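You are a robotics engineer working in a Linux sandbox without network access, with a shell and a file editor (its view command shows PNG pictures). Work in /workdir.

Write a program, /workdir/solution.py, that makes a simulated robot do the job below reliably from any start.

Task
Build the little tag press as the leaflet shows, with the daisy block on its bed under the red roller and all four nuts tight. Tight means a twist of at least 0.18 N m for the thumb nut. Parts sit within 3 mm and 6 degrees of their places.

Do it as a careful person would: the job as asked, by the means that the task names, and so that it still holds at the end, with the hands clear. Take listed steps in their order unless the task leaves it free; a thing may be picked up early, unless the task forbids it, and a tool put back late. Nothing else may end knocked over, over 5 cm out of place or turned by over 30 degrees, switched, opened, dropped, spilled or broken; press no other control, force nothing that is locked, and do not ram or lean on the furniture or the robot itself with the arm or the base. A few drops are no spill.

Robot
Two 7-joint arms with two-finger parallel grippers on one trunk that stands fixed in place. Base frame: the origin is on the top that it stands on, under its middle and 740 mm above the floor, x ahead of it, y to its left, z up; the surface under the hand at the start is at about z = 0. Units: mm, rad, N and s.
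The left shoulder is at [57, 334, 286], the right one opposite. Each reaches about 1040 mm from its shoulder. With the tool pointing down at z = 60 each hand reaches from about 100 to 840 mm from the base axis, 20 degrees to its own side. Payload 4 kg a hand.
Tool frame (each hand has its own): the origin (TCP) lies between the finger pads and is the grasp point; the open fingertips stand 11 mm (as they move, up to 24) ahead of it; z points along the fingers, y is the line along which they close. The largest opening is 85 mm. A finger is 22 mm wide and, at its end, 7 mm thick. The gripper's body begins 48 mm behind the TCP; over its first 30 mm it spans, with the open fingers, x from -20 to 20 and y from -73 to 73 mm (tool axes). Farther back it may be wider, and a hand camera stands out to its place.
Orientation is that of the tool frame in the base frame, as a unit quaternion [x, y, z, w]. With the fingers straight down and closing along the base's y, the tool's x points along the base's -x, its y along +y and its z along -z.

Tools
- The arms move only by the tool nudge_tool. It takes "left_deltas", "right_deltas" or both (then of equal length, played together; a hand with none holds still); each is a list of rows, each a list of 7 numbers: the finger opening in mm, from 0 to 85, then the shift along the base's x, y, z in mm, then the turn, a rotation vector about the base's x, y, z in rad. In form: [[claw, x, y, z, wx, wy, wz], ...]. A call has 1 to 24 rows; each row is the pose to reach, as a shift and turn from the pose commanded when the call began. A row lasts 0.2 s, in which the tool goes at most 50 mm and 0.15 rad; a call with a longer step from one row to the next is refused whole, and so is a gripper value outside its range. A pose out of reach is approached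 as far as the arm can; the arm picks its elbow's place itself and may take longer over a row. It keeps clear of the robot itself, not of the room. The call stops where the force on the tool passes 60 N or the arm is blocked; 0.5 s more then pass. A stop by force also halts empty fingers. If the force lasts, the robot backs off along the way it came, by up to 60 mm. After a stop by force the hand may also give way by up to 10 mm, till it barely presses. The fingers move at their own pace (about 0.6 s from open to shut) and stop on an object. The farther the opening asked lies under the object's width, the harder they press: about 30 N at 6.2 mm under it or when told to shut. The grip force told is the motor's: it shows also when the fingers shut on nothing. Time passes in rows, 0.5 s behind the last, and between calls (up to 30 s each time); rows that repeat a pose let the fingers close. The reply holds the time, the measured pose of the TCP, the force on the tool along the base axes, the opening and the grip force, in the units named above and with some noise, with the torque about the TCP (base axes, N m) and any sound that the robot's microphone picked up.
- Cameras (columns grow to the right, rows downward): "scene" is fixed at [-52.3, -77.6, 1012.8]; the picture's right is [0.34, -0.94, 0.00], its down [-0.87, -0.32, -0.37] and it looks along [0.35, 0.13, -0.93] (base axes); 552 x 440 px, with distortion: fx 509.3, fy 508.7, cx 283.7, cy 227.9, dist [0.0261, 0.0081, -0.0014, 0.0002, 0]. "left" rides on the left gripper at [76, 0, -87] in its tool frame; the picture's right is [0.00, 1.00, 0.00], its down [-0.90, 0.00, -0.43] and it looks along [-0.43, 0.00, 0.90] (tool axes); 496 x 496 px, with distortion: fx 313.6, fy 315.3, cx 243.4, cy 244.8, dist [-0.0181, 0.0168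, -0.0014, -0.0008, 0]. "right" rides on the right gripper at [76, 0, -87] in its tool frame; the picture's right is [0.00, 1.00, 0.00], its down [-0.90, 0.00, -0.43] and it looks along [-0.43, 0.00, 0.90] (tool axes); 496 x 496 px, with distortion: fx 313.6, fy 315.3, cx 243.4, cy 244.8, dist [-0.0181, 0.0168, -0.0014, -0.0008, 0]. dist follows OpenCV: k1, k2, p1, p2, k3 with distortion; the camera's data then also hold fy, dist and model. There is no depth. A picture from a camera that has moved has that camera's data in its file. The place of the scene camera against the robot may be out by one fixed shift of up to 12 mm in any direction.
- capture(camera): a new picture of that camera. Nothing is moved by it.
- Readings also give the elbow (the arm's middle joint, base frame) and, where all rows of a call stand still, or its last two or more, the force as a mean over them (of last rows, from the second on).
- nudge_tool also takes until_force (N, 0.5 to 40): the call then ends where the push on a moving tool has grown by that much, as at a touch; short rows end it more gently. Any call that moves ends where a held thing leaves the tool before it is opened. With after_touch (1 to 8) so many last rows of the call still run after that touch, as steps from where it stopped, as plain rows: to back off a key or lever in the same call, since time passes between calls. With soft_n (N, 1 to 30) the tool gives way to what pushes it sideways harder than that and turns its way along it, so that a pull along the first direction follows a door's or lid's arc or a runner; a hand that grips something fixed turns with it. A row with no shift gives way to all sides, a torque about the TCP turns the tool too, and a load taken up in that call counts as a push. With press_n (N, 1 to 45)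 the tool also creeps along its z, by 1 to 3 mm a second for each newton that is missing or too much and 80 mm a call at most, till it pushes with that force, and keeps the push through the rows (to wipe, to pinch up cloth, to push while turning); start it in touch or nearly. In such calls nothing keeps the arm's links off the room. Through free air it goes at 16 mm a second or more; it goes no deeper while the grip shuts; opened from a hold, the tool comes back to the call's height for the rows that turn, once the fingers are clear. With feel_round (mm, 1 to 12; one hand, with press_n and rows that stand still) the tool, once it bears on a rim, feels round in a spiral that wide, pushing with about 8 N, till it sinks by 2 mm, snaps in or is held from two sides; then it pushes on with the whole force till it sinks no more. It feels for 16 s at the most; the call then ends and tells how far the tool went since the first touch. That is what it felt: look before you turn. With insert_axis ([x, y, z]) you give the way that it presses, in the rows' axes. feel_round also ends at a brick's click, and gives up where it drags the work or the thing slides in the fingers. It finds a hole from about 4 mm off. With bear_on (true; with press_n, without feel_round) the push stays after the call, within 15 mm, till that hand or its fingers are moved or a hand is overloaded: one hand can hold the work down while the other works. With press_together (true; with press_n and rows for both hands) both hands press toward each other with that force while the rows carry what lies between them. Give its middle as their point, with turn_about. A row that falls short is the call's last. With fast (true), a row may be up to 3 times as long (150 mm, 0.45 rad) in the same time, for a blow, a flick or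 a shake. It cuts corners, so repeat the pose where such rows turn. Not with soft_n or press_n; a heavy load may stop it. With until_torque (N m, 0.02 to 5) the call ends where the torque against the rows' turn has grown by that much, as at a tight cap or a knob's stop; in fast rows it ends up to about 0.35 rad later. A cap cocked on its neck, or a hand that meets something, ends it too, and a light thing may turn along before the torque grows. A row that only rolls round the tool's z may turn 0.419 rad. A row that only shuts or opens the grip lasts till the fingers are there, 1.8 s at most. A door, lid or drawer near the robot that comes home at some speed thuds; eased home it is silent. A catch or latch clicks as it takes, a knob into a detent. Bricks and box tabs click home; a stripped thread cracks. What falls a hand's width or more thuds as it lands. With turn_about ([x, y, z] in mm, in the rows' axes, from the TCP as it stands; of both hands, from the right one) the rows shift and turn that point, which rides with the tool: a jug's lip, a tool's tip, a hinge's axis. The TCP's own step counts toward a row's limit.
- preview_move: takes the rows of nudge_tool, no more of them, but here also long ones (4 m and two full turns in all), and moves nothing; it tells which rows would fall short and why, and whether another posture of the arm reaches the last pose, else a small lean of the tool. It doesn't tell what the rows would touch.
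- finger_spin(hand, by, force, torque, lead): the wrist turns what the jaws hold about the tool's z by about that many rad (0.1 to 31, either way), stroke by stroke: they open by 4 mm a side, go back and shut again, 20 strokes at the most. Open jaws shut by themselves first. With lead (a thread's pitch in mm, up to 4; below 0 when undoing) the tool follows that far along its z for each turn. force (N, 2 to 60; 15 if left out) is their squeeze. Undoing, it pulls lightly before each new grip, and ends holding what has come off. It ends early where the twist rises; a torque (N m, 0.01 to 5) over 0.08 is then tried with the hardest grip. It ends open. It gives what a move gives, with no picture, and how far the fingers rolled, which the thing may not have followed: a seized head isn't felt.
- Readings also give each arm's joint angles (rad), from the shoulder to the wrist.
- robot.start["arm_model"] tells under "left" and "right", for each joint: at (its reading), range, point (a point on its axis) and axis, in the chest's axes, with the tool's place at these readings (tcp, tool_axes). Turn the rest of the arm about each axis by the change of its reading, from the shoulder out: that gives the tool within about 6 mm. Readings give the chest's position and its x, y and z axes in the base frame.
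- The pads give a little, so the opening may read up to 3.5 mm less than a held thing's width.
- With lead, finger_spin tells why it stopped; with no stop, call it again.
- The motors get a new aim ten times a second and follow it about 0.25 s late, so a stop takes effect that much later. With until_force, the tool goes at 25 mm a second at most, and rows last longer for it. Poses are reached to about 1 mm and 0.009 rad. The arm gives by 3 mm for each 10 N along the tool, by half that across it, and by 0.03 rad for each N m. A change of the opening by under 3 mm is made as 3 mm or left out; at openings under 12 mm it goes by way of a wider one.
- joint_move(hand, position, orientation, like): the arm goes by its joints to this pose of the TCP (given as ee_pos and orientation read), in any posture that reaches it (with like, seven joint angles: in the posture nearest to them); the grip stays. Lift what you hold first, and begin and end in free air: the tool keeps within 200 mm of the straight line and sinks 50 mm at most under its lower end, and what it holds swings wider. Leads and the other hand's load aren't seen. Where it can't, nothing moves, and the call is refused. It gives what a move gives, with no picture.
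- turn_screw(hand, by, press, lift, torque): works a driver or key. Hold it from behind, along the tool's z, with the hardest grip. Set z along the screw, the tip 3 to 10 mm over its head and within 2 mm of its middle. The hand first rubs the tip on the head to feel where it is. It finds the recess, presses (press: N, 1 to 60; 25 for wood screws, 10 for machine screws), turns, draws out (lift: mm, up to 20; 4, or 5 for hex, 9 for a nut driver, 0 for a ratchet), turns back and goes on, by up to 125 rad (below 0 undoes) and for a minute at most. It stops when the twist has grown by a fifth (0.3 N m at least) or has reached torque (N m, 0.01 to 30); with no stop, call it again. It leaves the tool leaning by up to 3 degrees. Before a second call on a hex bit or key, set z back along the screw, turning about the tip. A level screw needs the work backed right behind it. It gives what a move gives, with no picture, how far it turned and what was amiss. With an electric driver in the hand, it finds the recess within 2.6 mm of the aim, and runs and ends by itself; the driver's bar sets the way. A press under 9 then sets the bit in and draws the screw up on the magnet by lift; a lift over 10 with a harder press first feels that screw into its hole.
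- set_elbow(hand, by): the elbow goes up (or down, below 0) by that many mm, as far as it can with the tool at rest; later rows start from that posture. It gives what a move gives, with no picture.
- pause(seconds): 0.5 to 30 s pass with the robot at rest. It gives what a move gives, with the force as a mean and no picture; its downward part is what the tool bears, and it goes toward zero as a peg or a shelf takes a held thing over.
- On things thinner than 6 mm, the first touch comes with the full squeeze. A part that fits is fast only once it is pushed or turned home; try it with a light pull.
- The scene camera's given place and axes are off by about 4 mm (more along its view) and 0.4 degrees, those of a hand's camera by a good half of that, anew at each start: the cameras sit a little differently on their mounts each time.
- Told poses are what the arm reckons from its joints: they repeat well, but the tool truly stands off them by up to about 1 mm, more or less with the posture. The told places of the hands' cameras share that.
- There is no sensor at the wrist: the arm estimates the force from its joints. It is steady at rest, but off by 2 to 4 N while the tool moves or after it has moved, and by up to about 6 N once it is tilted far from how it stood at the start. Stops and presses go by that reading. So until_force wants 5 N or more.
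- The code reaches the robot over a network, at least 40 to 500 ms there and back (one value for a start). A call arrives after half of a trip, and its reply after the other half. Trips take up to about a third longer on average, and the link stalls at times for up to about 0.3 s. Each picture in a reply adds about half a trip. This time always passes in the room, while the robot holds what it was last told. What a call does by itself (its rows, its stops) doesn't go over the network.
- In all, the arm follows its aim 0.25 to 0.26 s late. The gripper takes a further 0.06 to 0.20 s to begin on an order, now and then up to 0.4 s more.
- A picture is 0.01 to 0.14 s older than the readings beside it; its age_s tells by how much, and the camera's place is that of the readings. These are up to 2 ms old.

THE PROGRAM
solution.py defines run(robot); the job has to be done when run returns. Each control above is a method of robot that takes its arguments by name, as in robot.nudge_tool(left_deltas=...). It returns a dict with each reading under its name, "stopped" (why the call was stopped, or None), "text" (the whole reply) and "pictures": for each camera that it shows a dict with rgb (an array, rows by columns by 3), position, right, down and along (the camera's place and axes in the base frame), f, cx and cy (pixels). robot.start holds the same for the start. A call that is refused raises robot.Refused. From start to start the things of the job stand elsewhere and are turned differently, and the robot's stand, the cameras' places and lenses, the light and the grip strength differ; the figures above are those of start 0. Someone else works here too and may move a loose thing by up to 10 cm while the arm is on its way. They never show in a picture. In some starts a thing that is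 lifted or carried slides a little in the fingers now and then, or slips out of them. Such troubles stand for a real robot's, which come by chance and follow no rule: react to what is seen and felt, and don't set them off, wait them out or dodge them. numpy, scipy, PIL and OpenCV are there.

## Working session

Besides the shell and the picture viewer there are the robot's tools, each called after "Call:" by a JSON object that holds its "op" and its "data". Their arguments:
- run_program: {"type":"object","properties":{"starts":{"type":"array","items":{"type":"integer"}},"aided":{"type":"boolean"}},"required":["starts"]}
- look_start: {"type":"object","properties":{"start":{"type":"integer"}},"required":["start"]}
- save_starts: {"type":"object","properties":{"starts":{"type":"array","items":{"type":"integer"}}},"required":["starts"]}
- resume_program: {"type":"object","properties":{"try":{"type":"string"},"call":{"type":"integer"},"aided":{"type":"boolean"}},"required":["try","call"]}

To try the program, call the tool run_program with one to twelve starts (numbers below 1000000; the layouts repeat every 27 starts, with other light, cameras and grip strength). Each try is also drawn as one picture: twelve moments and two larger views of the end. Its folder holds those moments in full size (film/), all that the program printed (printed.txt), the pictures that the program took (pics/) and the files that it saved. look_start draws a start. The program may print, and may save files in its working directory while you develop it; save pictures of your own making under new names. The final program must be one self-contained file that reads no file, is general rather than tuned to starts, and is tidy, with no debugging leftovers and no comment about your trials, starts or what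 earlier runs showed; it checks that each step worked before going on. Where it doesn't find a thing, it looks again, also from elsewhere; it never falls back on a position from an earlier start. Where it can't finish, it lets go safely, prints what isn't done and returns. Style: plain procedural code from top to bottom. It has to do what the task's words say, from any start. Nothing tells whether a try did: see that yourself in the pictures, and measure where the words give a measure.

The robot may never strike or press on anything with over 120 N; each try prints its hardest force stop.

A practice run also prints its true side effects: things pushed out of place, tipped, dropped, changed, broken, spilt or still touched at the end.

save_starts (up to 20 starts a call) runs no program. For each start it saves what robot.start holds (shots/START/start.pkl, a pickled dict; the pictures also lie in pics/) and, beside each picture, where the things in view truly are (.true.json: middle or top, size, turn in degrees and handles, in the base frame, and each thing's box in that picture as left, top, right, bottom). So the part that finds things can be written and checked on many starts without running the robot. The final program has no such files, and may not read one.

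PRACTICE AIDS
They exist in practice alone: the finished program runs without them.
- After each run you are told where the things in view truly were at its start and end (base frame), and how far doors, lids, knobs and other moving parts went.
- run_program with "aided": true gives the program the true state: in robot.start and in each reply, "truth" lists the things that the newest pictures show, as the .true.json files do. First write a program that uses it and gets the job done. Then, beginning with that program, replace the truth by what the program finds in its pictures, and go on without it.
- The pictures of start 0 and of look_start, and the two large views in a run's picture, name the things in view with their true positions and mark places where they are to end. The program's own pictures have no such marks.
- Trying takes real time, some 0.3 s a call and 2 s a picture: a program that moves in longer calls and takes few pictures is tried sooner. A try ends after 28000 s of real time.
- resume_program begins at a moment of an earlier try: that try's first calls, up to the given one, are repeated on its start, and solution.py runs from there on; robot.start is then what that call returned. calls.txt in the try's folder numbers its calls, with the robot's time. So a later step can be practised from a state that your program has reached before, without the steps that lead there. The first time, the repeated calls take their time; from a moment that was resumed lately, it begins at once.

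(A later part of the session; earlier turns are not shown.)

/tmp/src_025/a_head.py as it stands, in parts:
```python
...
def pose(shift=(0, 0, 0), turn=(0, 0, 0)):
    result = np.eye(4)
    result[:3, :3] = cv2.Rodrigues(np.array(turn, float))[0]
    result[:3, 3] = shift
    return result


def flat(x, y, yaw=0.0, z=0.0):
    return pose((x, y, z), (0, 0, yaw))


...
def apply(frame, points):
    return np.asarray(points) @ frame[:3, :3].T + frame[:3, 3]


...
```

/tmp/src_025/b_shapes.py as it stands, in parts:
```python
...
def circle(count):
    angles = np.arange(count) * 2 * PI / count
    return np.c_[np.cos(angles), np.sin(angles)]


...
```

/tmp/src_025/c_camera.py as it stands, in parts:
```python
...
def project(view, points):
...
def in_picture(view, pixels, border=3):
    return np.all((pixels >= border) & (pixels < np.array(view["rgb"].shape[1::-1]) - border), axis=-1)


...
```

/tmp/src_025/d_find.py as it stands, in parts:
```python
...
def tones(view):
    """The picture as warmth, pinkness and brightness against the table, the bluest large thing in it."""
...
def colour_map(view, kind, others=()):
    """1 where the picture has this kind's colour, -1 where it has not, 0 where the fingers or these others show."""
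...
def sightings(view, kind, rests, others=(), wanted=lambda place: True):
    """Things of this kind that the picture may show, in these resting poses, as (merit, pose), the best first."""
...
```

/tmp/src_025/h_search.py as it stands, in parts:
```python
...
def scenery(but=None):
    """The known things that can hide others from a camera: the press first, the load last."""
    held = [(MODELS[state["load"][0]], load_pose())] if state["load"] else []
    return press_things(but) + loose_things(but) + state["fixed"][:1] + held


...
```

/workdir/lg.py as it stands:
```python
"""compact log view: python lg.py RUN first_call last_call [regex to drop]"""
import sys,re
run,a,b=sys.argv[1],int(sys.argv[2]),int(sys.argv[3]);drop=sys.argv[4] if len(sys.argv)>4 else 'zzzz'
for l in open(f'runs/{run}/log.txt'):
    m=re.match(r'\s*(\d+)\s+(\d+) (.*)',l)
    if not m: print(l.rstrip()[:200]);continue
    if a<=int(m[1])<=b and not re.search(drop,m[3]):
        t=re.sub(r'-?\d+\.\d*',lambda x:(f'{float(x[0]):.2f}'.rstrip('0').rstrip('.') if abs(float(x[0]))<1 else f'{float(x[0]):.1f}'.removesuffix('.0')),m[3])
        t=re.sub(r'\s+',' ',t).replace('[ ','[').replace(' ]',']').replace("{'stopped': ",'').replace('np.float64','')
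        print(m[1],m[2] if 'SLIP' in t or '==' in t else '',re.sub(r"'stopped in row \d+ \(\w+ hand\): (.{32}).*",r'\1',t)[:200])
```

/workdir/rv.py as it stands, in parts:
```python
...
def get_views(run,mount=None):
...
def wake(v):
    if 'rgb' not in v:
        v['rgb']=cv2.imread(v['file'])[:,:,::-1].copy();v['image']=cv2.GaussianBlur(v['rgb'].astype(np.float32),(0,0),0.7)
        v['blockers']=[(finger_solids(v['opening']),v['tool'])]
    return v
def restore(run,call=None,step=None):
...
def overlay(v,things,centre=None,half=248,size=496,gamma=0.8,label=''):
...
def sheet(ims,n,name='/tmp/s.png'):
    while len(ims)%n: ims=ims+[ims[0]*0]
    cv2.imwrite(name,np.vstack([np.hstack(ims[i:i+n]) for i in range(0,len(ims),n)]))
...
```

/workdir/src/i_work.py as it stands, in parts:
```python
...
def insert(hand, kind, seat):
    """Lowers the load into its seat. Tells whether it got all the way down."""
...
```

Call:
{"op": "run_program", "data": {"starts": [54,69,75,72,76,55,56,60,63,74,70,78]}}

```text
start 54: the program ran to its end; ended at 2045 s after 737 calls; force stops 0; side effects: none; picture: runs/025_start54/film.png
truly, at the start (base frame, mm): tag press base middle [347.0, 102.0, 69.0], turned 113.0 degrees; side frame middle [350.0, 307.0, 50.0], turned -23.0 degrees; bearing block middle [198.0, 91.0, 25.0], turned -158.0 degrees; pressure block middle [186.0, 169.0, 9.0], turned -26.0 degrees; bridge bar middle [257.0, 292.0, 5.0], turned 86.0 degrees; side frame middle [133.0, -73.0, 50.0], turned 35.0 degrees; bearing block middle [427.0, -102.0, 25.0], turned -63.0 degrees; pressure block middle [266.0, -298.0, 9.0], turned 25.0 degrees; bridge bar middle [138.0, -207.0, 5.0], turned 72.0 degrees; steel roller middle [273.0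, 428.0, 21.0], turned -89.0 degrees; rubber roller middle [272.0, 496.0, 22.0], turned -89.0 degrees; press bed middle [344.0, -180.0, 7.0], turned -83.0 degrees; daisy relief block middle [566.0, -200.0, 9.0], turned 84.0 degrees; thumb nut middle [240.0, -84.0, 8.0], turned 52.0 degrees; thumb nut middle [146.0, -2.0, 8.0], turned -93.0 degrees; thumb nut middle [151.0, -298.0, 8.0], turned -28.0 degrees
truly, at the end (base frame, mm): tag press base middle [347.0, 102.0, 69.0], turned 113.0 degrees; side frame middle [301.0, 83.0, 67.0], turned 112.0 degrees; pressure block middle [302.0, 83.0, 107.0], turned -68.0 degrees; bridge bar middle [394.0, 121.0, 122.0], turned 112.0 degrees; side frame middle [394.0, 121.0, 67.0], turned -68.0 degrees; bearing block middle [301.0, 84.0, 72.0], turned -68.0 degrees; pressure block middle [394.0, 121.0, 107.0], turned -68.0 degrees; bridge bar middle [301.0, 83.0, 122.0], turned -68.0 degrees; rubber roller middle [349.0, 102.0, 96.0], turned -68.0 degrees; press bed middle [348.0, 102.0, 59.0], turned -68.0 degrees; daisy relief block middle [348.0, 102.0, 71.0], turned 112.0 degrees; thumb nut middle [291.0, 108.0, 134.0], turned -3.0 degrees; thumb nut middle [383.0, 146.0, 134.0], turned 41.0 degrees; thumb nut middle [312.0, 58.0, 134.0], turned -131.0 degrees; thumb nut middle [404.0, 96.0, 134.0], turned 111.0 degrees; tea tin middle [277.0, -630.0, 32.0], turned -90.0 degrees
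The press is built.

start 69: the program ran to its end; ended at 1778 s after 633 calls; force stops 0; side effects: none; picture: runs/025_start69/film.png
truly, at the start (base frame, mm): tag press base middle [492.0, 186.0, 69.0], turned -178.0 degrees; side frame middle [909.0, 203.0, 50.0], turned 137.0 degrees; bearing block middle [726.0, 310.0, 25.0], turned -120.0 degrees; pressure block middle [591.0, 49.0, 9.0], turned 15.0 degrees; bridge bar middle [464.0, 316.0, 5.0], turned -11.0 degrees; side frame middle [143.0, 394.0, 50.0], turned -84.0 degrees; bearing block middle [235.0, 342.0, 25.0], turned -30.0 degrees; pressure block middle [463.0, 46.0, 9.0], turned 172.0 degrees; bridge bar middle [408.0, 365.0, 5.0], turned 11.0 degrees; steel roller middle [696.0, 185.0, 21.0], turned 152.0 degrees; rubber roller middle [756.0, 153.0, 22.0], turned 152.0 degrees; press bed middle [201.0, 171.0, 7.0], turned -77.0 degrees; daisy relief block middle [27.0, 160.0, 9.0], turned -103.0 degrees; thumb nut middle [134.0, 313.0, 8.0], turned 81.0 degrees; thumb nut middle [73.0, 42.0, 8.0], turned 66.0 degrees; thumb nut middle [290.0, 107.0, 8.0], turned -52.0 degrees
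truly, at the end (base frame, mm): tag press base middle [492.0, 186.0, 69.0], turned -178.0 degrees; side frame middle [489.0, 236.0, 67.0], turned 3.0 degrees; bearing block middle [494.0, 136.0, 72.0], turned -177.0 degrees; pressure block middle [493.0, 136.0, 107.0], turned 3.0 degrees; bridge bar middle [489.0, 236.0, 122.0], turned -177.0 degrees; side frame middle [494.0, 136.0, 67.0], turned -177.0 degrees; bearing block middle [489.0, 236.0, 72.0], turned -177.0 degrees; pressure block middle [489.0, 236.0, 107.0], turned 2.0 degrees; bridge bar middle [493.0, 135.0, 122.0], turned 3.0 degrees; steel roller middle [492.0, 185.0, 37.0], turned -177.0 degrees; rubber roller middle [491.0, 187.0, 96.0], turned -178.0 degrees; press bed middle [493.0, 186.0, 59.0], turned -177.0 degrees; daisy relief block middle [493.0, 187.0, 71.0], turned -177.0 degrees; thumb nut middle [521.0, 137.0, 134.0], turned 118.0 degrees; thumb nut middle [463.0, 235.0, 134.0], turned 44.0 degrees; thumb nut middle [517.0, 237.0, 134.0], turned -70.0 degrees
The press is built.

start 75: the program ran to its end; ended at 1722 s after 609 calls; force stops 0; side effects: none; picture: runs/025_start75/film.png
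truly, at the start (base frame, mm): tag press base middle [263.0, -169.0, 69.0], turned -48.0 degrees; side frame middle [51.0, -97.0, 50.0], turned -163.0 degrees; bearing block middle [302.0, 235.0, 25.0], turned -136.0 degrees; pressure block middle [393.0, -73.0, 9.0], turned 58.0 degrees; bridge bar middle [156.0, -259.0, 5.0], turned -158.0 degrees; side frame middle [615.0, -468.0, 50.0], turned -39.0 degrees; bearing block middle [432.0, -169.0, 25.0], turned -130.0 degrees; pressure block middle [99.0, -136.0, 9.0], turned 50.0 degrees; bridge bar middle [645.0, -189.0, 5.0], turned -165.0 degrees; steel roller middle [145.0, 128.0, 21.0], turned -40.0 degrees; rubber roller middle [94.0, 172.0, 22.0], turned -40.0 degrees; press bed middle [493.0, -327.0, 7.0], turned -26.0 degrees; daisy relief block middle [291.0, -369.0, 9.0], turned 97.0 degrees; thumb nut middle [321.0, -437.0, 8.0], turned 125.0 degrees; thumb nut middle [349.0, -322.0, 8.0], turned -95.0 degrees; thumb nut middle [414.0, -222.0, 8.0], turned 159.0 degrees
truly, at the end (base frame, mm): tag press base middle [263.0, -169.0, 69.0], turned -48.0 degrees; side frame middle [301.0, -136.0, 67.0], turned -48.0 degrees; bearing block middle [227.0, -203.0, 72.0], turned 132.0 degrees; pressure block middle [301.0, -136.0, 107.0], turned -48.0 degrees; bridge bar middle [301.0, -137.0, 122.0], turned 132.0 degrees; side frame middle [226.0, -203.0, 67.0], turned -48.0 degrees; bearing block middle [301.0, -136.0, 72.0], turned 132.0 degrees; pressure block middle [227.0, -203.0, 107.0], turned 132.0 degrees; bridge bar middle [226.0, -203.0, 122.0], turned -48.0 degrees; steel roller middle [264.0, -169.0, 37.0], turned -49.0 degrees; rubber roller middle [265.0, -168.0, 96.0], turned -48.0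 degrees; press bed middle [263.0, -169.0, 59.0], turned -48.0 degrees; daisy relief block middle [263.0, -169.0, 71.0], turned 132.0 degrees; thumb nut middle [244.0, -222.0, 134.0], turned -118.0 degrees; thumb nut middle [283.0, -116.0, 134.0], turned 20.0 degrees; thumb nut middle [208.0, -182.0, 134.0], turned 8.0 degrees
The press is built.

start 72: the program ran to its end; ended at 1546 s after 565 calls; force stops 0; side effects: none; picture: runs/025_start72/film.png
truly, at the start (base frame, mm): tag press base middle [299.0, -22.0, 69.0], turned 26.0 degrees; side frame middle [492.0, 321.0, 50.0], turned -142.0 degrees; bearing block middle [367.0, 136.0, 25.0], turned 93.0 degrees; pressure block middle [156.0, 140.0, 9.0], turned 135.0 degrees; bridge bar middle [265.0, 198.0, 5.0], turned 107.0 degrees; side frame middle [192.0, -452.0, 50.0], turned 70.0 degrees; bearing block middle [196.0, -252.0, 25.0], turned -179.0 degrees; pressure block middle [288.0, -429.0, 9.0], turned -36.0 degrees; bridge bar middle [117.0, -120.0, 5.0], turned -113.0 degrees; steel roller middle [330.0, 314.0, 21.0], turned -102.0 degrees; rubber roller middle [344.0, 380.0, 22.0], turned -102.0 degrees; press bed middle [393.0, -286.0, 7.0], turned -83.0 degrees; daisy relief block middle [530.0, -279.0, 9.0], turned -80.0 degrees; thumb nut middle [466.0, -372.0, 8.0], turned 13.0 degrees; thumb nut middle [381.0, -423.0, 8.0], turned 160.0 degrees; thumb nut middle [96.0, -195.0, 8.0], turned 132.0 degrees
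truly, at the end (base frame, mm): tag press base middle [299.0, -22.0, 69.0], turned 26.0 degrees; side frame middle [322.0, -66.0, 67.0], turned 26.0 degrees; pressure block middle [322.0, -66.0, 107.0], turned 26.0 degrees; bridge bar middle [322.0, -66.0, 122.0], turned 26.0 degrees; side frame middle [278.0, 24.0, 67.0], turned -154.0 degrees; bearing block middle [278.0, 24.0, 72.0], turned 26.0 degrees; pressure block middle [278.0, 24.0, 107.0], turned -153.0 degrees; bridge bar middle [277.0, 24.0, 122.0], turned 26.0 degrees; steel roller middle [300.0, -20.0, 37.0], turned -154.0 degrees; rubber roller middle [301.0, -22.0, 96.0], turned 26.0 degrees; press bed middle [300.0, -21.0, 59.0], turned -154.0 degrees; daisy relief block middle [300.0, -20.0, 71.0], turned -153.0 degrees; thumb nut middle [297.0, -78.0, 134.0], turned 143.0 degrees; thumb nut middle [346.0, -54.0, 134.0], turned 169.0 degrees; thumb nut middle [301.0, 35.0, 134.0], turned -39.0 degrees; thumb nut middle [247.0, -376.0, 8.0], turned 73.0 degrees
Stopped: a thumb nut can't be found. Not done: thumb nut

start 76: the program ran to its end; ended at 1815 s after 636 calls; force stops 0; side effects: none; picture: runs/025_start76/film.png
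truly, at the start (base frame, mm): tag press base middle [510.0, 373.0, 69.0], turned -103.0 degrees; side frame middle [684.0, 199.0, 50.0], turned 2.0 degrees; bearing block middle [687.0, 367.0, 25.0], turned 0.0 degrees; pressure block middle [352.0, 248.0, 9.0], turned 125.0 degrees; bridge bar middle [657.0, 301.0, 5.0], turned -108.0 degrees; side frame middle [184.0, 56.0, 50.0], turned 10.0 degrees; bearing block middle [357.0, 308.0, 25.0], turned 12.0 degrees; pressure block middle [521.0, 196.0, 9.0], turned -62.0 degrees; bridge bar middle [340.0, 184.0, 5.0], turned 160.0 degrees; steel roller middle [802.0, 397.0, 21.0], turned 147.0 degrees; rubber roller middle [859.0, 360.0, 22.0], turned 147.0 degrees; press bed middle [100.0, 535.0, 7.0], turned -62.0 degrees; daisy relief block middle [221.0, 164.0, 9.0], turned -51.0 degrees; thumb nut middle [384.0, 442.0, 8.0], turned -24.0 degrees; thumb nut middle [331.0, 407.0, 8.0], turned -48.0 degrees; thumb nut middle [234.0, 253.0, 8.0], turned -79.0 degrees
truly, at the end (base frame, mm): tag press base middle [510.0, 373.0, 69.0], turned -103.0 degrees; side frame middle [559.0, 362.0, 67.0], turned 76.0 degrees; bearing block middle [560.0, 363.0, 72.0], turned 76.0 degrees; pressure block middle [462.0, 386.0, 107.0], turned 77.0 degrees; bridge bar middle [560.0, 362.0, 122.0], turned -103.0 degrees; side frame middle [462.0, 385.0, 67.0], turned 77.0 degrees; bearing block middle [462.0, 386.0, 72.0], turned -103.0 degrees; pressure block middle [559.0, 363.0, 107.0], turned -103.0 degrees; bridge bar middle [462.0, 385.0, 122.0], turned 77.0 degrees; steel roller middle [511.0, 374.0, 37.0], turned 77.0 degrees; rubber roller middle [512.0, 374.0, 96.0], turned 77.0 degrees; press bed middle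 [510.0, 372.0, 59.0], turned -103.0 degrees; daisy relief block middle [510.0, 372.0, 71.0], turned -103.0 degrees; thumb nut middle [468.0, 411.0, 134.0], turned 29.0 degrees; thumb nut middle [553.0, 336.0, 134.0], turned 5.0 degrees; thumb nut middle [565.0, 389.0, 134.0], turned -26.0 degrees
The press is built.

start 55: the program ran to its end; ended at 1866 s after 613 calls; force stops 0; side effects: none; picture: runs/025_start55/film.png
truly, at the start (base frame, mm): tag press base middle [505.0, 305.0, 69.0], turned 180.0 degrees; side frame middle [701.0, 421.0, 50.0], turned 54.0 degrees; bearing block middle [451.0, 171.0, 25.0], turned 32.0 degrees; pressure block middle [660.0, 267.0, 9.0], turned -127.0 degrees; bridge bar middle [608.0, 460.0, 5.0], turned 19.0 degrees; side frame middle [101.0, 477.0, 50.0], turned -86.0 degrees; bearing block middle [369.0, 172.0, 25.0], turned 9.0 degrees; pressure block middle [479.0, 457.0, 9.0], turned -69.0 degrees; bridge bar middle [340.0, 317.0, 5.0], turned -132.0 degrees; steel roller middle [850.0, 269.0, 21.0], turned -152.0 degrees; rubber roller middle [910.0, 301.0, 22.0], turned -152.0 degrees; press bed middle [115.0, 204.0, 7.0], turned 176.0 degrees; daisy relief block middle [239.0, 141.0, 9.0], turned -82.0 degrees; thumb nut middle [361.0, 423.0, 8.0], turned -97.0 degrees; thumb nut middle [268.0, 260.0, 8.0], turned -99.0 degrees; thumb nut middle [20.0, 98.0, 8.0], turned -105.0 degrees
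truly, at the end (base frame, mm): tag press base middle [505.0, 305.0, 69.0], turned 180.0 degrees; side frame middle [506.0, 255.0, 67.0], turned 0.0 degrees; bearing block middle [506.0, 254.0, 72.0], turned 0.0 degrees; pressure block middle [506.0, 355.0, 107.0], turned -180.0 degrees; bridge bar middle [505.0, 254.0, 122.0], turned 0.0 degrees; side frame middle [506.0, 355.0, 67.0], turned 180.0 degrees; bearing block middle [506.0, 355.0, 72.0], turned 0.0 degrees; pressure block middle [506.0, 255.0, 107.0], turned 179.0 degrees; bridge bar middle [506.0, 355.0, 122.0], turned 180.0 degrees; steel roller middle [506.0, 305.0, 37.0], turned 0.0 degrees; rubber roller middle [506.0, 306.0, 96.0], turned 0.0 degrees; press bed middle [505.0, 305.0, 59.0], turned -180.0 degrees; daisy relief block middle [505.0, 305.0, 71.0], turned -180.0 degrees; thumb nut middle [532.0, 355.0, 134.0], turned -113.0 degrees; thumb nut middle [532.0, 255.0, 134.0], turned -118.0 degrees; thumb nut middle [478.0, 355.0, 134.0], turned -124.0 degrees
The press is built.

start 56: the program ran to its end; ended at 2003 s after 683 calls; force stops 0; side effects: none; picture: runs/025_start56/film.png
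truly, at the start (base frame, mm): tag press base middle [256.0, 528.0, 69.0], turned 168.0 degrees; side frame middle [805.0, 97.0, 50.0], turned 14.0 degrees; bearing block middle [740.0, 446.0, 25.0], turned 73.0 degrees; pressure block middle [591.0, 469.0, 9.0], turned -70.0 degrees; bridge bar middle [532.0, 459.0, 5.0], turned 96.0 degrees; side frame middle [332.0, 213.0, 50.0], turned -139.0 degrees; bearing block middle [475.0, 248.0, 25.0], turned -109.0 degrees; pressure block middle [108.0, 117.0, 9.0], turned -40.0 degrees; bridge bar middle [104.0, 237.0, 5.0], turned -158.0 degrees; steel roller middle [731.0, 269.0, 21.0], turned 155.0 degrees; rubber roller middle [793.0, 240.0, 22.0], turned 155.0 degrees; press bed middle [210.0, 354.0, 7.0], turned 165.0 degrees; daisy relief block middle [23.0, 244.0, 9.0], turned -93.0 degrees; thumb nut middle [558.0, 313.0, 8.0], turned 87.0 degrees; thumb nut middle [535.0, 245.0, 8.0], turned -23.0 degrees; thumb nut middle [216.0, 122.0, 8.0], turned -106.0 degrees
truly, at the end (base frame, mm): tag press base middle [256.0, 528.0, 69.0], turned 168.0 degrees; side frame middle [245.0, 479.0, 67.0], turned -12.0 degrees; bearing block middle [245.0, 479.0, 72.0], turned 168.0 degrees; pressure block middle [266.0, 576.0, 107.0], turned -12.0 degrees; bridge bar middle [266.0, 577.0, 122.0], turned -12.0 degrees; side frame middle [266.0, 576.0, 67.0], turned 168.0 degrees; bearing block middle [266.0, 577.0, 72.0], turned -12.0 degrees; pressure block middle [245.0, 479.0, 107.0], turned -12.0 degrees; bridge bar middle [246.0, 479.0, 122.0], turned 168.0 degrees; steel roller middle [256.0, 528.0, 37.0], turned 168.0 degrees; rubber roller middle [256.0, 529.0, 96.0], turned -12.0 degrees; press bed middle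 [255.0, 528.0, 59.0], turned 168.0 degrees; daisy relief block middle [256.0, 528.0, 71.0], turned 168.0 degrees; thumb nut middle [219.0, 485.0, 134.0], turned -86.0 degrees; thumb nut middle [293.0, 571.0, 134.0], turned 96.0 degrees; thumb nut middle [272.0, 473.0, 134.0], turned -14.0 degrees
The press is built.

start 60: the program ran to its end; ended at 1801 s after 606 calls; force stops 0; side effects: none; picture: runs/025_start60/film.png
truly, at the start (base frame, mm): tag press base middle [234.0, -223.0, 69.0], turned -24.0 degrees; side frame middle [-4.0, 118.0, 50.0], turned -10.0 degrees; bearing block middle [374.0, -63.0, 25.0], turned -26.0 degrees; pressure block middle [120.0, 189.0, 9.0], turned -28.0 degrees; bridge bar middle [123.0, -85.0, 5.0], turned 98.0 degrees; side frame middle [544.0, -453.0, 50.0], turned 60.0 degrees; bearing block middle [648.0, -229.0, 25.0], turned -76.0 degrees; pressure block middle [354.0, -9.0, 9.0], turned 2.0 degrees; bridge bar middle [450.0, -335.0, 5.0], turned 134.0 degrees; steel roller middle [189.0, 7.0, 21.0], turned -44.0 degrees; rubber roller middle [140.0, 54.0, 22.0], turned -44.0 degrees; press bed middle [557.0, -212.0, 7.0], turned 55.0 degrees; daisy relief block middle [361.0, -135.0, 9.0], turned -153.0 degrees; thumb nut middle [688.0, -196.0, 8.0], turned -178.0 degrees; thumb nut middle [710.0, -427.0, 8.0], turned -111.0 degrees; thumb nut middle [435.0, -388.0, 8.0], turned -20.0 degrees
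truly, at the end (base frame, mm): tag press base middle [234.0, -223.0, 69.0], turned -24.0 degrees; side frame middle [255.0, -178.0, 67.0], turned 156.0 degrees; bearing block middle [255.0, -178.0, 72.0], turned -24.0 degrees; pressure block middle [213.0, -269.0, 107.0], turned 155.0 degrees; bridge bar middle [255.0, -178.0, 122.0], turned 155.0 degrees; side frame middle [213.0, -269.0, 67.0], turned 155.0 degrees; bearing block middle [213.0, -270.0, 72.0], turned 155.0 degrees; pressure block middle [255.0, -178.0, 107.0], turned 156.0 degrees; bridge bar middle [213.0, -269.0, 122.0], turned -25.0 degrees; steel roller middle [234.0, -224.0, 37.0], turned 156.0 degrees; rubber roller middle [234.0, -223.0, 96.0], turned 155.0 degrees; press bed middle [234.0, -223.0, 59.0], turned 156.0 degrees; daisy relief block middle [234.0, -223.0, 71.0], turned 156.0 degrees; thumb nut middle [279.0, -189.0, 134.0], turned -67.0 degrees; thumb nut middle [230.0, -167.0, 134.0], turned -5.0 degrees; thumb nut middle [238.0, -280.0, 134.0], turned -35.0 degrees
The press is built.

start 63: the program ran to its end; ended at 1947 s after 620 calls; force stops 0; side effects: none; picture: runs/025_start63/film.png
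truly, at the start (base frame, mm): tag press base middle [308.0, -100.0, 69.0], turned 136.0 degrees; side frame middle [241.0, 232.0, 50.0], turned -78.0 degrees; bearing block middle [170.0, 13.0, 25.0], turned -65.0 degrees; pressure block middle [196.0, -148.0, 9.0], turned -140.0 degrees; bridge bar middle [29.0, -149.0, 5.0], turned 171.0 degrees; side frame middle [381.0, -279.0, 50.0], turned -145.0 degrees; bearing block middle [218.0, -218.0, 25.0], turned 88.0 degrees; pressure block middle [259.0, -357.0, 9.0], turned -66.0 degrees; bridge bar middle [348.0, -492.0, 5.0], turned 43.0 degrees; steel roller middle [152.0, 115.0, 21.0], turned -33.0 degrees; rubber roller middle [94.0, 151.0, 22.0], turned -33.0 degrees; press bed middle [531.0, -353.0, 7.0], turned -37.0 degrees; daisy relief block middle [739.0, -84.0, 9.0], turned 87.0 degrees; thumb nut middle [368.0, -403.0, 8.0], turned -143.0 degrees; thumb nut middle [708.0, -336.0, 8.0], turned -83.0 degrees; thumb nut middle [670.0, -423.0, 8.0], turned 174.0 degrees
truly, at the end (base frame, mm): tag press base middle [308.0, -100.0, 69.0], turned 136.0 degrees; side frame middle [343.0, -64.0, 67.0], turned 136.0 degrees; bearing block middle [343.0, -65.0, 72.0], turned 136.0 degrees; pressure block middle [273.0, -136.0, 107.0], turned -45.0 degrees; bridge bar middle [343.0, -65.0, 122.0], turned 136.0 degrees; side frame middle [273.0, -136.0, 67.0], turned -45.0 degrees; bearing block middle [273.0, -136.0, 72.0], turned 135.0 degrees; pressure block middle [343.0, -65.0, 107.0], turned 135.0 degrees; bridge bar middle [273.0, -135.0, 122.0], turned -44.0 degrees; steel roller middle [308.0, -99.0, 37.0], turned -44.0 degrees; rubber roller middle [309.0, -100.0, 96.0], turned -45.0 degrees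; press bed middle [307.0, -100.0, 59.0], turned -45.0 degrees; daisy relief block middle [307.0, -99.0, 71.0], turned 135.0 degrees; thumb nut middle [323.0, -46.0, 134.0], turned -117.0 degrees; thumb nut middle [292.0, -155.0, 134.0], turned 131.0 degrees; thumb nut middle [253.0, -117.0, 134.0], turned 139.0 degrees
The press is built.

start 74: the program ran to its end; ended at 1921 s after 665 calls; force stops 0; side effects: none; picture: runs/025_start74/film.png
truly, at the start (base frame, mm): tag press base middle [353.0, 64.0, 69.0], turned -105.0 degrees; side frame middle [520.0, 298.0, 50.0], turned 83.0 degrees; bearing block middle [177.0, 67.0, 25.0], turned -24.0 degrees; pressure block middle [213.0, -39.0, 9.0], turned -164.0 degrees; bridge bar middle [183.0, 139.0, 5.0], turned -6.0 degrees; side frame middle [294.0, -178.0, 50.0], turned -3.0 degrees; bearing block middle [249.0, -233.0, 25.0], turned 140.0 degrees; pressure block middle [103.0, -78.0, 9.0], turned 20.0 degrees; bridge bar middle [190.0, -280.0, 5.0], turned -170.0 degrees; steel roller middle [286.0, 316.0, 21.0], turned -107.0 degrees; rubber roller middle [306.0, 381.0, 22.0], turned -107.0 degrees; press bed middle [382.0, -360.0, 7.0], turned -85.0 degrees; daisy relief block middle [499.0, -370.0, 9.0], turned -100.0 degrees; thumb nut middle [167.0, 18.0, 8.0], turned -85.0 degrees; thumb nut middle [415.0, -129.0, 8.0], turned 38.0 degrees; thumb nut middle [289.0, -458.0, 8.0], turned -171.0 degrees
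truly, at the end (base frame, mm): tag press base middle [353.0, 64.0, 69.0], turned -105.0 degrees; side frame middle [305.0, 77.0, 67.0], turned -106.0 degrees; pressure block middle [402.0, 52.0, 107.0], turned -105.0 degrees; bridge bar middle [401.0, 52.0, 122.0], turned -105.0 degrees; side frame middle [402.0, 52.0, 67.0], turned 75.0 degrees; pressure block middle [305.0, 77.0, 107.0], turned 75.0 degrees; bridge bar middle [304.0, 78.0, 122.0], turned 75.0 degrees; rubber roller middle [355.0, 64.0, 96.0], turned 75.0 degrees; press bed middle [353.0, 64.0, 59.0], turned 75.0 degrees; daisy relief block middle [353.0, 65.0, 71.0], turned -105.0 degrees; thumb nut middle [395.0, 25.0, 134.0], turned -20.0 degrees; thumb nut middle [312.0, 103.0, 134.0], turned -50.0 degrees; thumb nut middle [408.0, 77.0, 134.0], turned -113.0 degrees; thumb nut middle [298.0, 51.0, 134.0], turned 48.0 degrees; tea tin middle [277.0, -730.0, 32.0], turned -90.0 degrees
The press is built.

start 70: the program ran to its end; ended at 1824 s after 620 calls; force stops 0; side effects: none; picture: runs/025_start70/film.png
truly, at the start (base frame, mm): tag press base middle [299.0, 87.0, 69.0], turned -161.0 degrees; side frame middle [424.0, 398.0, 50.0], turned -2.0 degrees; bearing block middle [391.0, 273.0, 25.0], turned 170.0 degrees; pressure block middle [343.0, 237.0, 9.0], turned 105.0 degrees; bridge bar middle [521.0, 361.0, 5.0], turned -170.0 degrees; side frame middle [591.0, -221.0, 50.0], turned -160.0 degrees; bearing block middle [507.0, -347.0, 25.0], turned -1.0 degrees; pressure block middle [336.0, -407.0, 9.0], turned 172.0 degrees; bridge bar middle [179.0, -390.0, 5.0], turned 141.0 degrees; steel roller middle [277.0, 350.0, 21.0], turned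 -89.0 degrees; rubber roller middle [276.0, 418.0, 22.0], turned -89.0 degrees; press bed middle [311.0, -271.0, 7.0], turned 59.0 degrees; daisy relief block middle [449.0, -211.0, 9.0], turned 168.0 degrees; thumb nut middle [106.0, -210.0, 8.0], turned -33.0 degrees; thumb nut middle [354.0, -462.0, 8.0], turned -87.0 degrees; thumb nut middle [365.0, -45.0, 8.0], turned -96.0 degrees
truly, at the end (base frame, mm): tag press base middle [299.0, 87.0, 69.0], turned -161.0 degrees; side frame middle [316.0, 39.0, 67.0], turned 19.0 degrees; pressure block middle [316.0, 40.0, 107.0], turned 19.0 degrees; bridge bar middle [316.0, 39.0, 122.0], turned -161.0 degrees; side frame middle [284.0, 134.0, 67.0], turned 19.0 degrees; bearing block middle [284.0, 135.0, 72.0], turned 19.0 degrees; pressure block middle [284.0, 134.0, 107.0], turned 19.0 degrees; bridge bar middle [283.0, 134.0, 122.0], turned 19.0 degrees; steel roller middle [300.0, 87.0, 37.0], turned 19.0 degrees; rubber roller middle [300.0, 87.0, 96.0], turned -161.0 degrees; press bed middle [300.0, 87.0, 59.0], turned 18.0 degrees; daisy relief block middle [300.0, 87.0, 71.0], turned -162.0 degrees; thumb nut middle [341.0, 48.0, 134.0], turned 62.0 degrees; thumb nut middle [257.0, 126.0, 134.0], turned -52.0 degrees; thumb nut middle [289.0, 31.0, 134.0], turned -94.0 degrees; thumb nut middle [308.0, 143.0, 134.0], turned 122.0 degrees
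The press is built.

start 78: the program ran to its end; ended at 1690 s after 581 calls; force stops 0; side effects: none; picture: runs/025_start78/film.png
truly, at the start (base frame, mm): tag press base middle [277.0, -167.0, 69.0], turned -97.0 degrees; side frame middle [356.0, 275.0, 50.0], turned -114.0 degrees; bearing block middle [212.0, 29.0, 25.0], turned 97.0 degrees; pressure block middle [405.0, -24.0, 9.0], turned -1.0 degrees; bridge bar middle [515.0, 79.0, 5.0], turned -46.0 degrees; side frame middle [551.0, -624.0, 50.0], turned -103.0 degrees; bearing block middle [255.0, -529.0, 25.0], turned -177.0 degrees; pressure block middle [402.0, -119.0, 9.0], turned -102.0 degrees; bridge bar middle [260.0, -383.0, 5.0], turned 77.0 degrees; steel roller middle [320.0, 62.0, 21.0], turned -77.0 degrees; rubber roller middle [304.0, 128.0, 22.0], turned -77.0 degrees; press bed middle [402.0, -599.0, 7.0], turned -11.0 degrees; daisy relief block middle [136.0, -603.0, 9.0], turned -117.0 degrees; thumb nut middle [188.0, -414.0, 8.0], turned 132.0 degrees; thumb nut middle [360.0, -423.0, 8.0], turned 19.0 degrees; thumb nut middle [306.0, -508.0, 8.0], turned -98.0 degrees
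truly, at the end (base frame, mm): tag press base middle [277.0, -167.0, 69.0], turned -97.0 degrees; side frame middle [228.0, -162.0, 67.0], turned -97.0 degrees; bearing block middle [328.0, -173.0, 72.0], turned 84.0 degrees; pressure block middle [328.0, -174.0, 107.0], turned -96.0 degrees; bridge bar middle [328.0, -173.0, 122.0], turned 83.0 degrees; side frame middle [328.0, -173.0, 67.0], turned -96.0 degrees; bearing block middle [228.0, -162.0, 72.0], turned -97.0 degrees; pressure block middle [228.0, -162.0, 107.0], turned -97.0 degrees; bridge bar middle [228.0, -162.0, 122.0], turned -97.0 degrees; steel roller middle [278.0, -168.0, 37.0], turned 83.0 degrees; rubber roller middle [277.0, -168.0, 96.0], turned 83.0 degrees; press bed middle [278.0, -168.0, 59.0], turned 83.0 degrees; daisy relief block middle [278.0, -167.0, 71.0], turned -97.0 degrees; thumb nut middle [231.0, -134.0, 134.0], turned 88.0 degrees; thumb nut middle [225.0, -188.0, 134.0], turned -167.0 degrees; thumb nut middle [324.0, -200.0, 134.0], turned 111.0 degrees
The press is built.
```

```bash
cd /workdir; python lg.py 025_start72 0 30 | grep found | grep nut | cut -c1-250; python lg.py 025_start72 470 600 'elbow|way |hover|press |load |gauge|spin|check' | cut -c1-260 | tail -32
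```

```text
24  found nut [(0.75, [465, -370, -0]), (0.71, [382, -423, 0]), (0.62, [97, -196, -0])]
477  in seat nut [-0.03 0 -0.35 0.1 -0.82 0] 0.93
477  ######## step 15 nut cpu 74
477 1176 == plan nut right 1.8 [382.2 -423.4 -0 -0 -0 0] [0 0 27.2 127.3 -127.3 0] False
479  confirm nut [-2.3 -0.47 -0 0 -0 0] 0.96 0.86
480  at grip [0.24 0.32 -0.82 0.08 -0.41 -0.16] [0.4 1.3 0.3]
481  gripped 25.5 34.2
493  move ends the force on the tool changed by
493  down [-0.57 0.03 6 -0.07 0.12 0.25] [0.5 0.1 1.1]
498  in seat nut [-0.15 0 5.7 0.12 -1.3 0] 0.96
501  in seat nut [-0.12 0.07 4.9 -0.63 -1.6 0] 0.9
516  in seat nut [-0.03 -0.05 0.44 0.53 -0.38 0] 0.92
516  ######## step 16 nut cpu 77
537  hunt nut 0 [(0.12, [244, -366, 13, -32, 109, -109]), (0.12, [254, -379, 13, -85, -36, 36])] []
551  hunt nut 330 [(0.2, [-100, -43, 13, -89, -13, 13]), (0.16, [-74, -34, 29, -1, -127, 127])] []
558  identify nut 0 []
565  end
```

```bash
cd /workdir; export OMP_NUM_THREADS=1; cat > /tmp/v1.py <<'E'
import sys;sys.path.insert(0,'/workdir')
from rv import *
run='025_start72';V=get_views(run);restore(run,516)
P=flat(247,-376);ims=[]
for c,v in V.items():
    if c<25 or 516<c<540:
        wake(v);u=project(v,apply(P,(0,0,12)))
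        if in_picture(v,u) and (P[:3,3]-v['camera'][:3,3])@v['camera'][:3,2]>30:
            t=tones(v)[int(u[1]),int(u[0])+4];cm=colour_map(v,'nut')
            print(c,u.round(),t.round(2),(cm[int(u[1])-12:int(u[1])+12,int(u[0])-12:int(u[0])+12]>0).sum(),[round(m,2) for m,f in sightings(v,'nut',[pose()],scenery(),lambda p:np.linalg.norm(p-P[:3,3])<40)])
            ims.append(overlay(v,[],P[:3,3],110,330))
sheet(ims,min(5,len(ims)))
E
python /tmp/v1.py
```

```text
6 [397. 202.] [ 0.56 -0.36 -0.04] 83 []
12 [248.  86.] [ 0.53 -0.3  -0.05] 88 []
14 [126. 212.] [ 0.29 -0.09  0.29] 0 []
519 [399. 201.] [ 0.47 -0.31  0.08] 92 []
525 [249.  88.] [ 0.51 -0.31 -0.  ] 76 []
527 [126. 212.] [ 0.24 -0.14  0.24] 0 []
```

View /tmp/s.png

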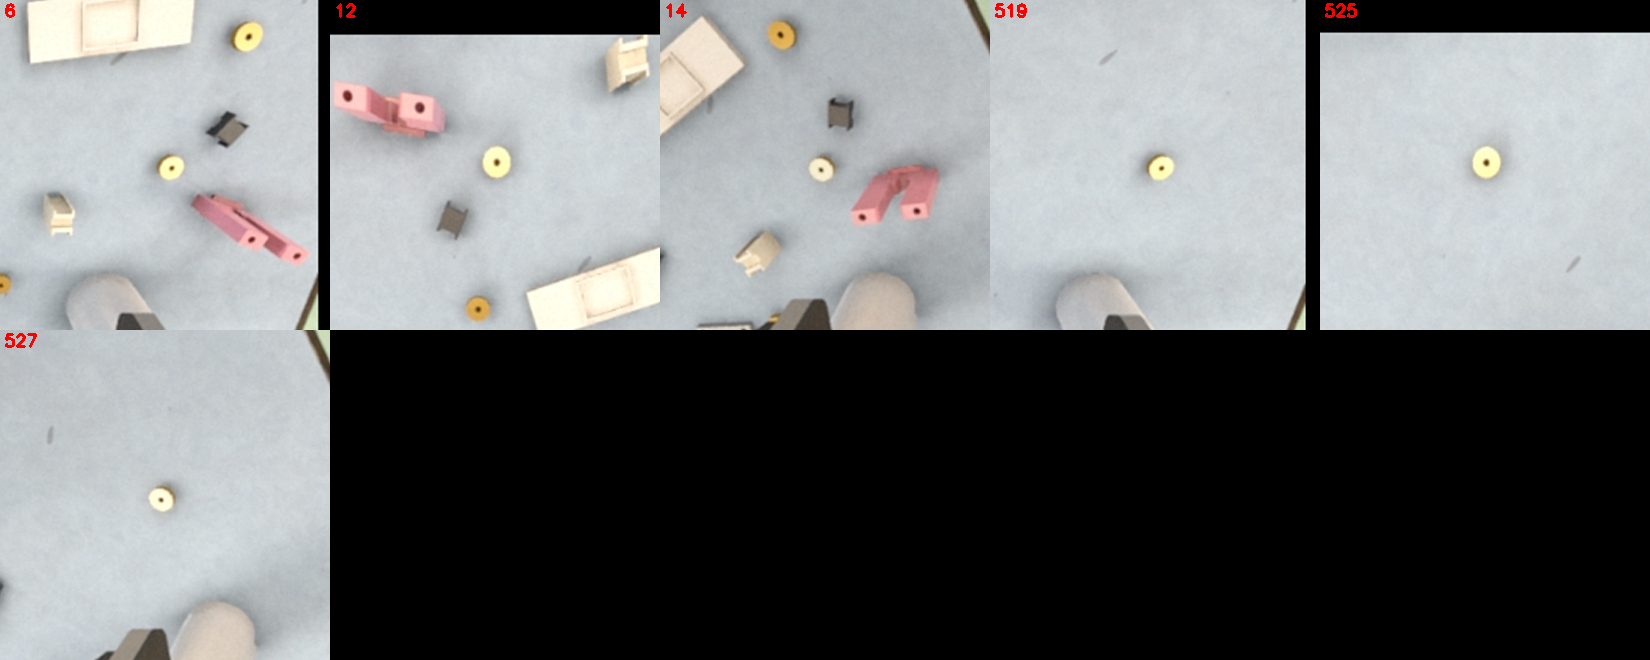

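```bash
cd /workdir; export OMP_NUM_THREADS=1; cat > /tmp/v1.py <<'E'
import sys;sys.path.insert(0,'/workdir')
from rv import *
run='025_start72';V=get_views(run);restore(run,516)
P=flat(247,-376);ims=[]
for c in (6,12,14,527):
    v=wake(V[c]);u=project(v,apply(P,np.c_[8*circle(6),np.full(6,15)])).round().astype(int)
    print(c,(v['camera'][:3,3]-P[:3,3]).round(),v['rgb'][u[:,1],u[:,0]].tolist(),tones(v)[u[:,1],u[:,0]].mean(0).round(2),'table',v['rgb'][u[0,1]+25,u[0,0]+5])
# lowest merits of true finds in run 025
E
python /tmp/v1.py; for r in runs/025_*; do grep found $r/log.txt | python -c "
import sys,re
K={'frame':2,'rubber':1,'steel':1,'bed':1,'daisy':1,'bearing':2,'nut':4,'pressure':2,'bar':2}
o=[]
for l in sys.stdin:
    k=l.split()[3];m=[float(x) for x in re.findall(r'\((?:np.float\d+\()?(-?[\d.]+)\)?, \[',l)]+[0]*5
    o.append(f'{k[:3]} {m[K[k]-1]:.2f}/{m[K[k]]:.2f}')
print('$r'[-2:],*o)"; done
```

```text
6 [158. 257. 513.] [[255, 255, 182], [254, 253, 173], [255, 254, 171], [255, 254, 180], [255, 254, 169], [253, 253, 177]] [ 0.42 -0.34  0.17] table [160 167 171]
12 [  9. -10. 513.] [[255, 255, 171], [255, 255, 170], [255, 253, 178], [255, 255, 188], [254, 254, 181], [255, 253, 173]] [ 0.42 -0.32  0.14] table [186 192 199]
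14 [  70. -257.  513.] [[246, 235, 197], [248, 234, 198], [249, 235, 197], [251, 238, 201], [251, 238, 200], [247, 234, 196]] [ 0.29 -0.1   0.29] table [173 181 186]
527 [  71. -257.  513.] [[255, 255, 215], [252, 252, 211], [255, 255, 220], [255, 255, 220], [255, 254, 215], [255, 255, 216]] [ 0.23 -0.14  0.25] table [193 203 205]
54 fra 0.62/0.00 rub 0.58/0.00 ste 0.49/0.00 bed 0.66/0.00 dai 0.53/0.16 bea 0.61/0.00 nut 0.58/0.00 pre 0.53/0.00 bar 0.62/0.21
55 fra 0.68/0.00 rub 0.48/0.00 ste 0.46/0.20 bed 0.64/0.00 dai 0.54/0.13 bea 0.76/0.00 nut 0.64/0.00 pre 0.64/0.00 bar 0.62/0.20
56 fra 0.49/0.00 rub 0.41/0.00 ste 0.42/0.15 bed 0.63/0.00 dai 0.39/0.11 bea 0.70/0.00 nut 0.67/0.00 pre 0.58/0.20 bar 0.56/0.21
60 fra 0.58/0.00 rub 0.56/0.00 ste 0.49/0.19 bed 0.69/0.00 dai 0.55/0.11 bea 0.64/0.00 nut 0.59/0.00 pre 0.46/0.22 bar 0.56/0.21
63 fra 0.64/0.00 rub 0.46/0.00 ste 0.59/0.00 bed 0.74/0.00 dai 0.37/0.27 bea 0.62/0.00 nut 0.74/0.00 pre 0.59/0.19 bar 0.50/0.23
69 fra 0.47/0.00 rub 0.46/0.00 ste 0.44/0.18 bed 0.55/0.00 dai 0.41/0.21 bea 0.62/0.20 nut 0.58/0.00 pre 0.60/0.00 bar 0.69/0.22
70 fra 0.55/0.00 rub 0.54/0.00 ste 0.47/0.16 bed 0.67/0.00 dai 0.38/0.25 bea 0.62/0.00 nut 0.59/0.00 pre 0.46/0.00 bar 0.71/0.24
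72 fra 0.62/0.00 rub 0.60/0.00 ste 0.43/0.16 bed 0.34/0.08 dai 0.55/0.24 bea 0.68/0.00 nut 0.00/0.00 pre 0.51/0.00 bar 0.62/0.00
74 fra 0.72/0.00 rub 0.58/0.00 ste 0.38/0.20 bed 0.68/0.00 dai 0.49/0.19 bea 0.55/0.14 nut 0.59/0.00 pre 0.41/0.00 bar 0.56/0.23
75 fra 0.70/0.00 rub 0.46/0.00 ste 0.61/0.20 bed 0.68/0.00 dai 0.53/0.12 bea 0.54/0.00 nut 0.73/0.00 pre 0.55/0.20 bar 0.57/0.25
76 fra 0.62/0.00 rub 0.43/0.00 ste 0.49/0.19 bed 0.52/0.00 dai 0.41/0.16 bea 0.58/0.18 nut 0.55/0.00 pre 0.44/0.14 bar 0.58/0.00
78 fra 0.39/0.00 rub 0.51/0.00 ste 0.50/0.00 bed 0.55/0.00 dai 0.43/0.20 bea 0.58/0.00 nut 0.54/0.00 pre 0.55/0.00 bar 0.51/0.00
```

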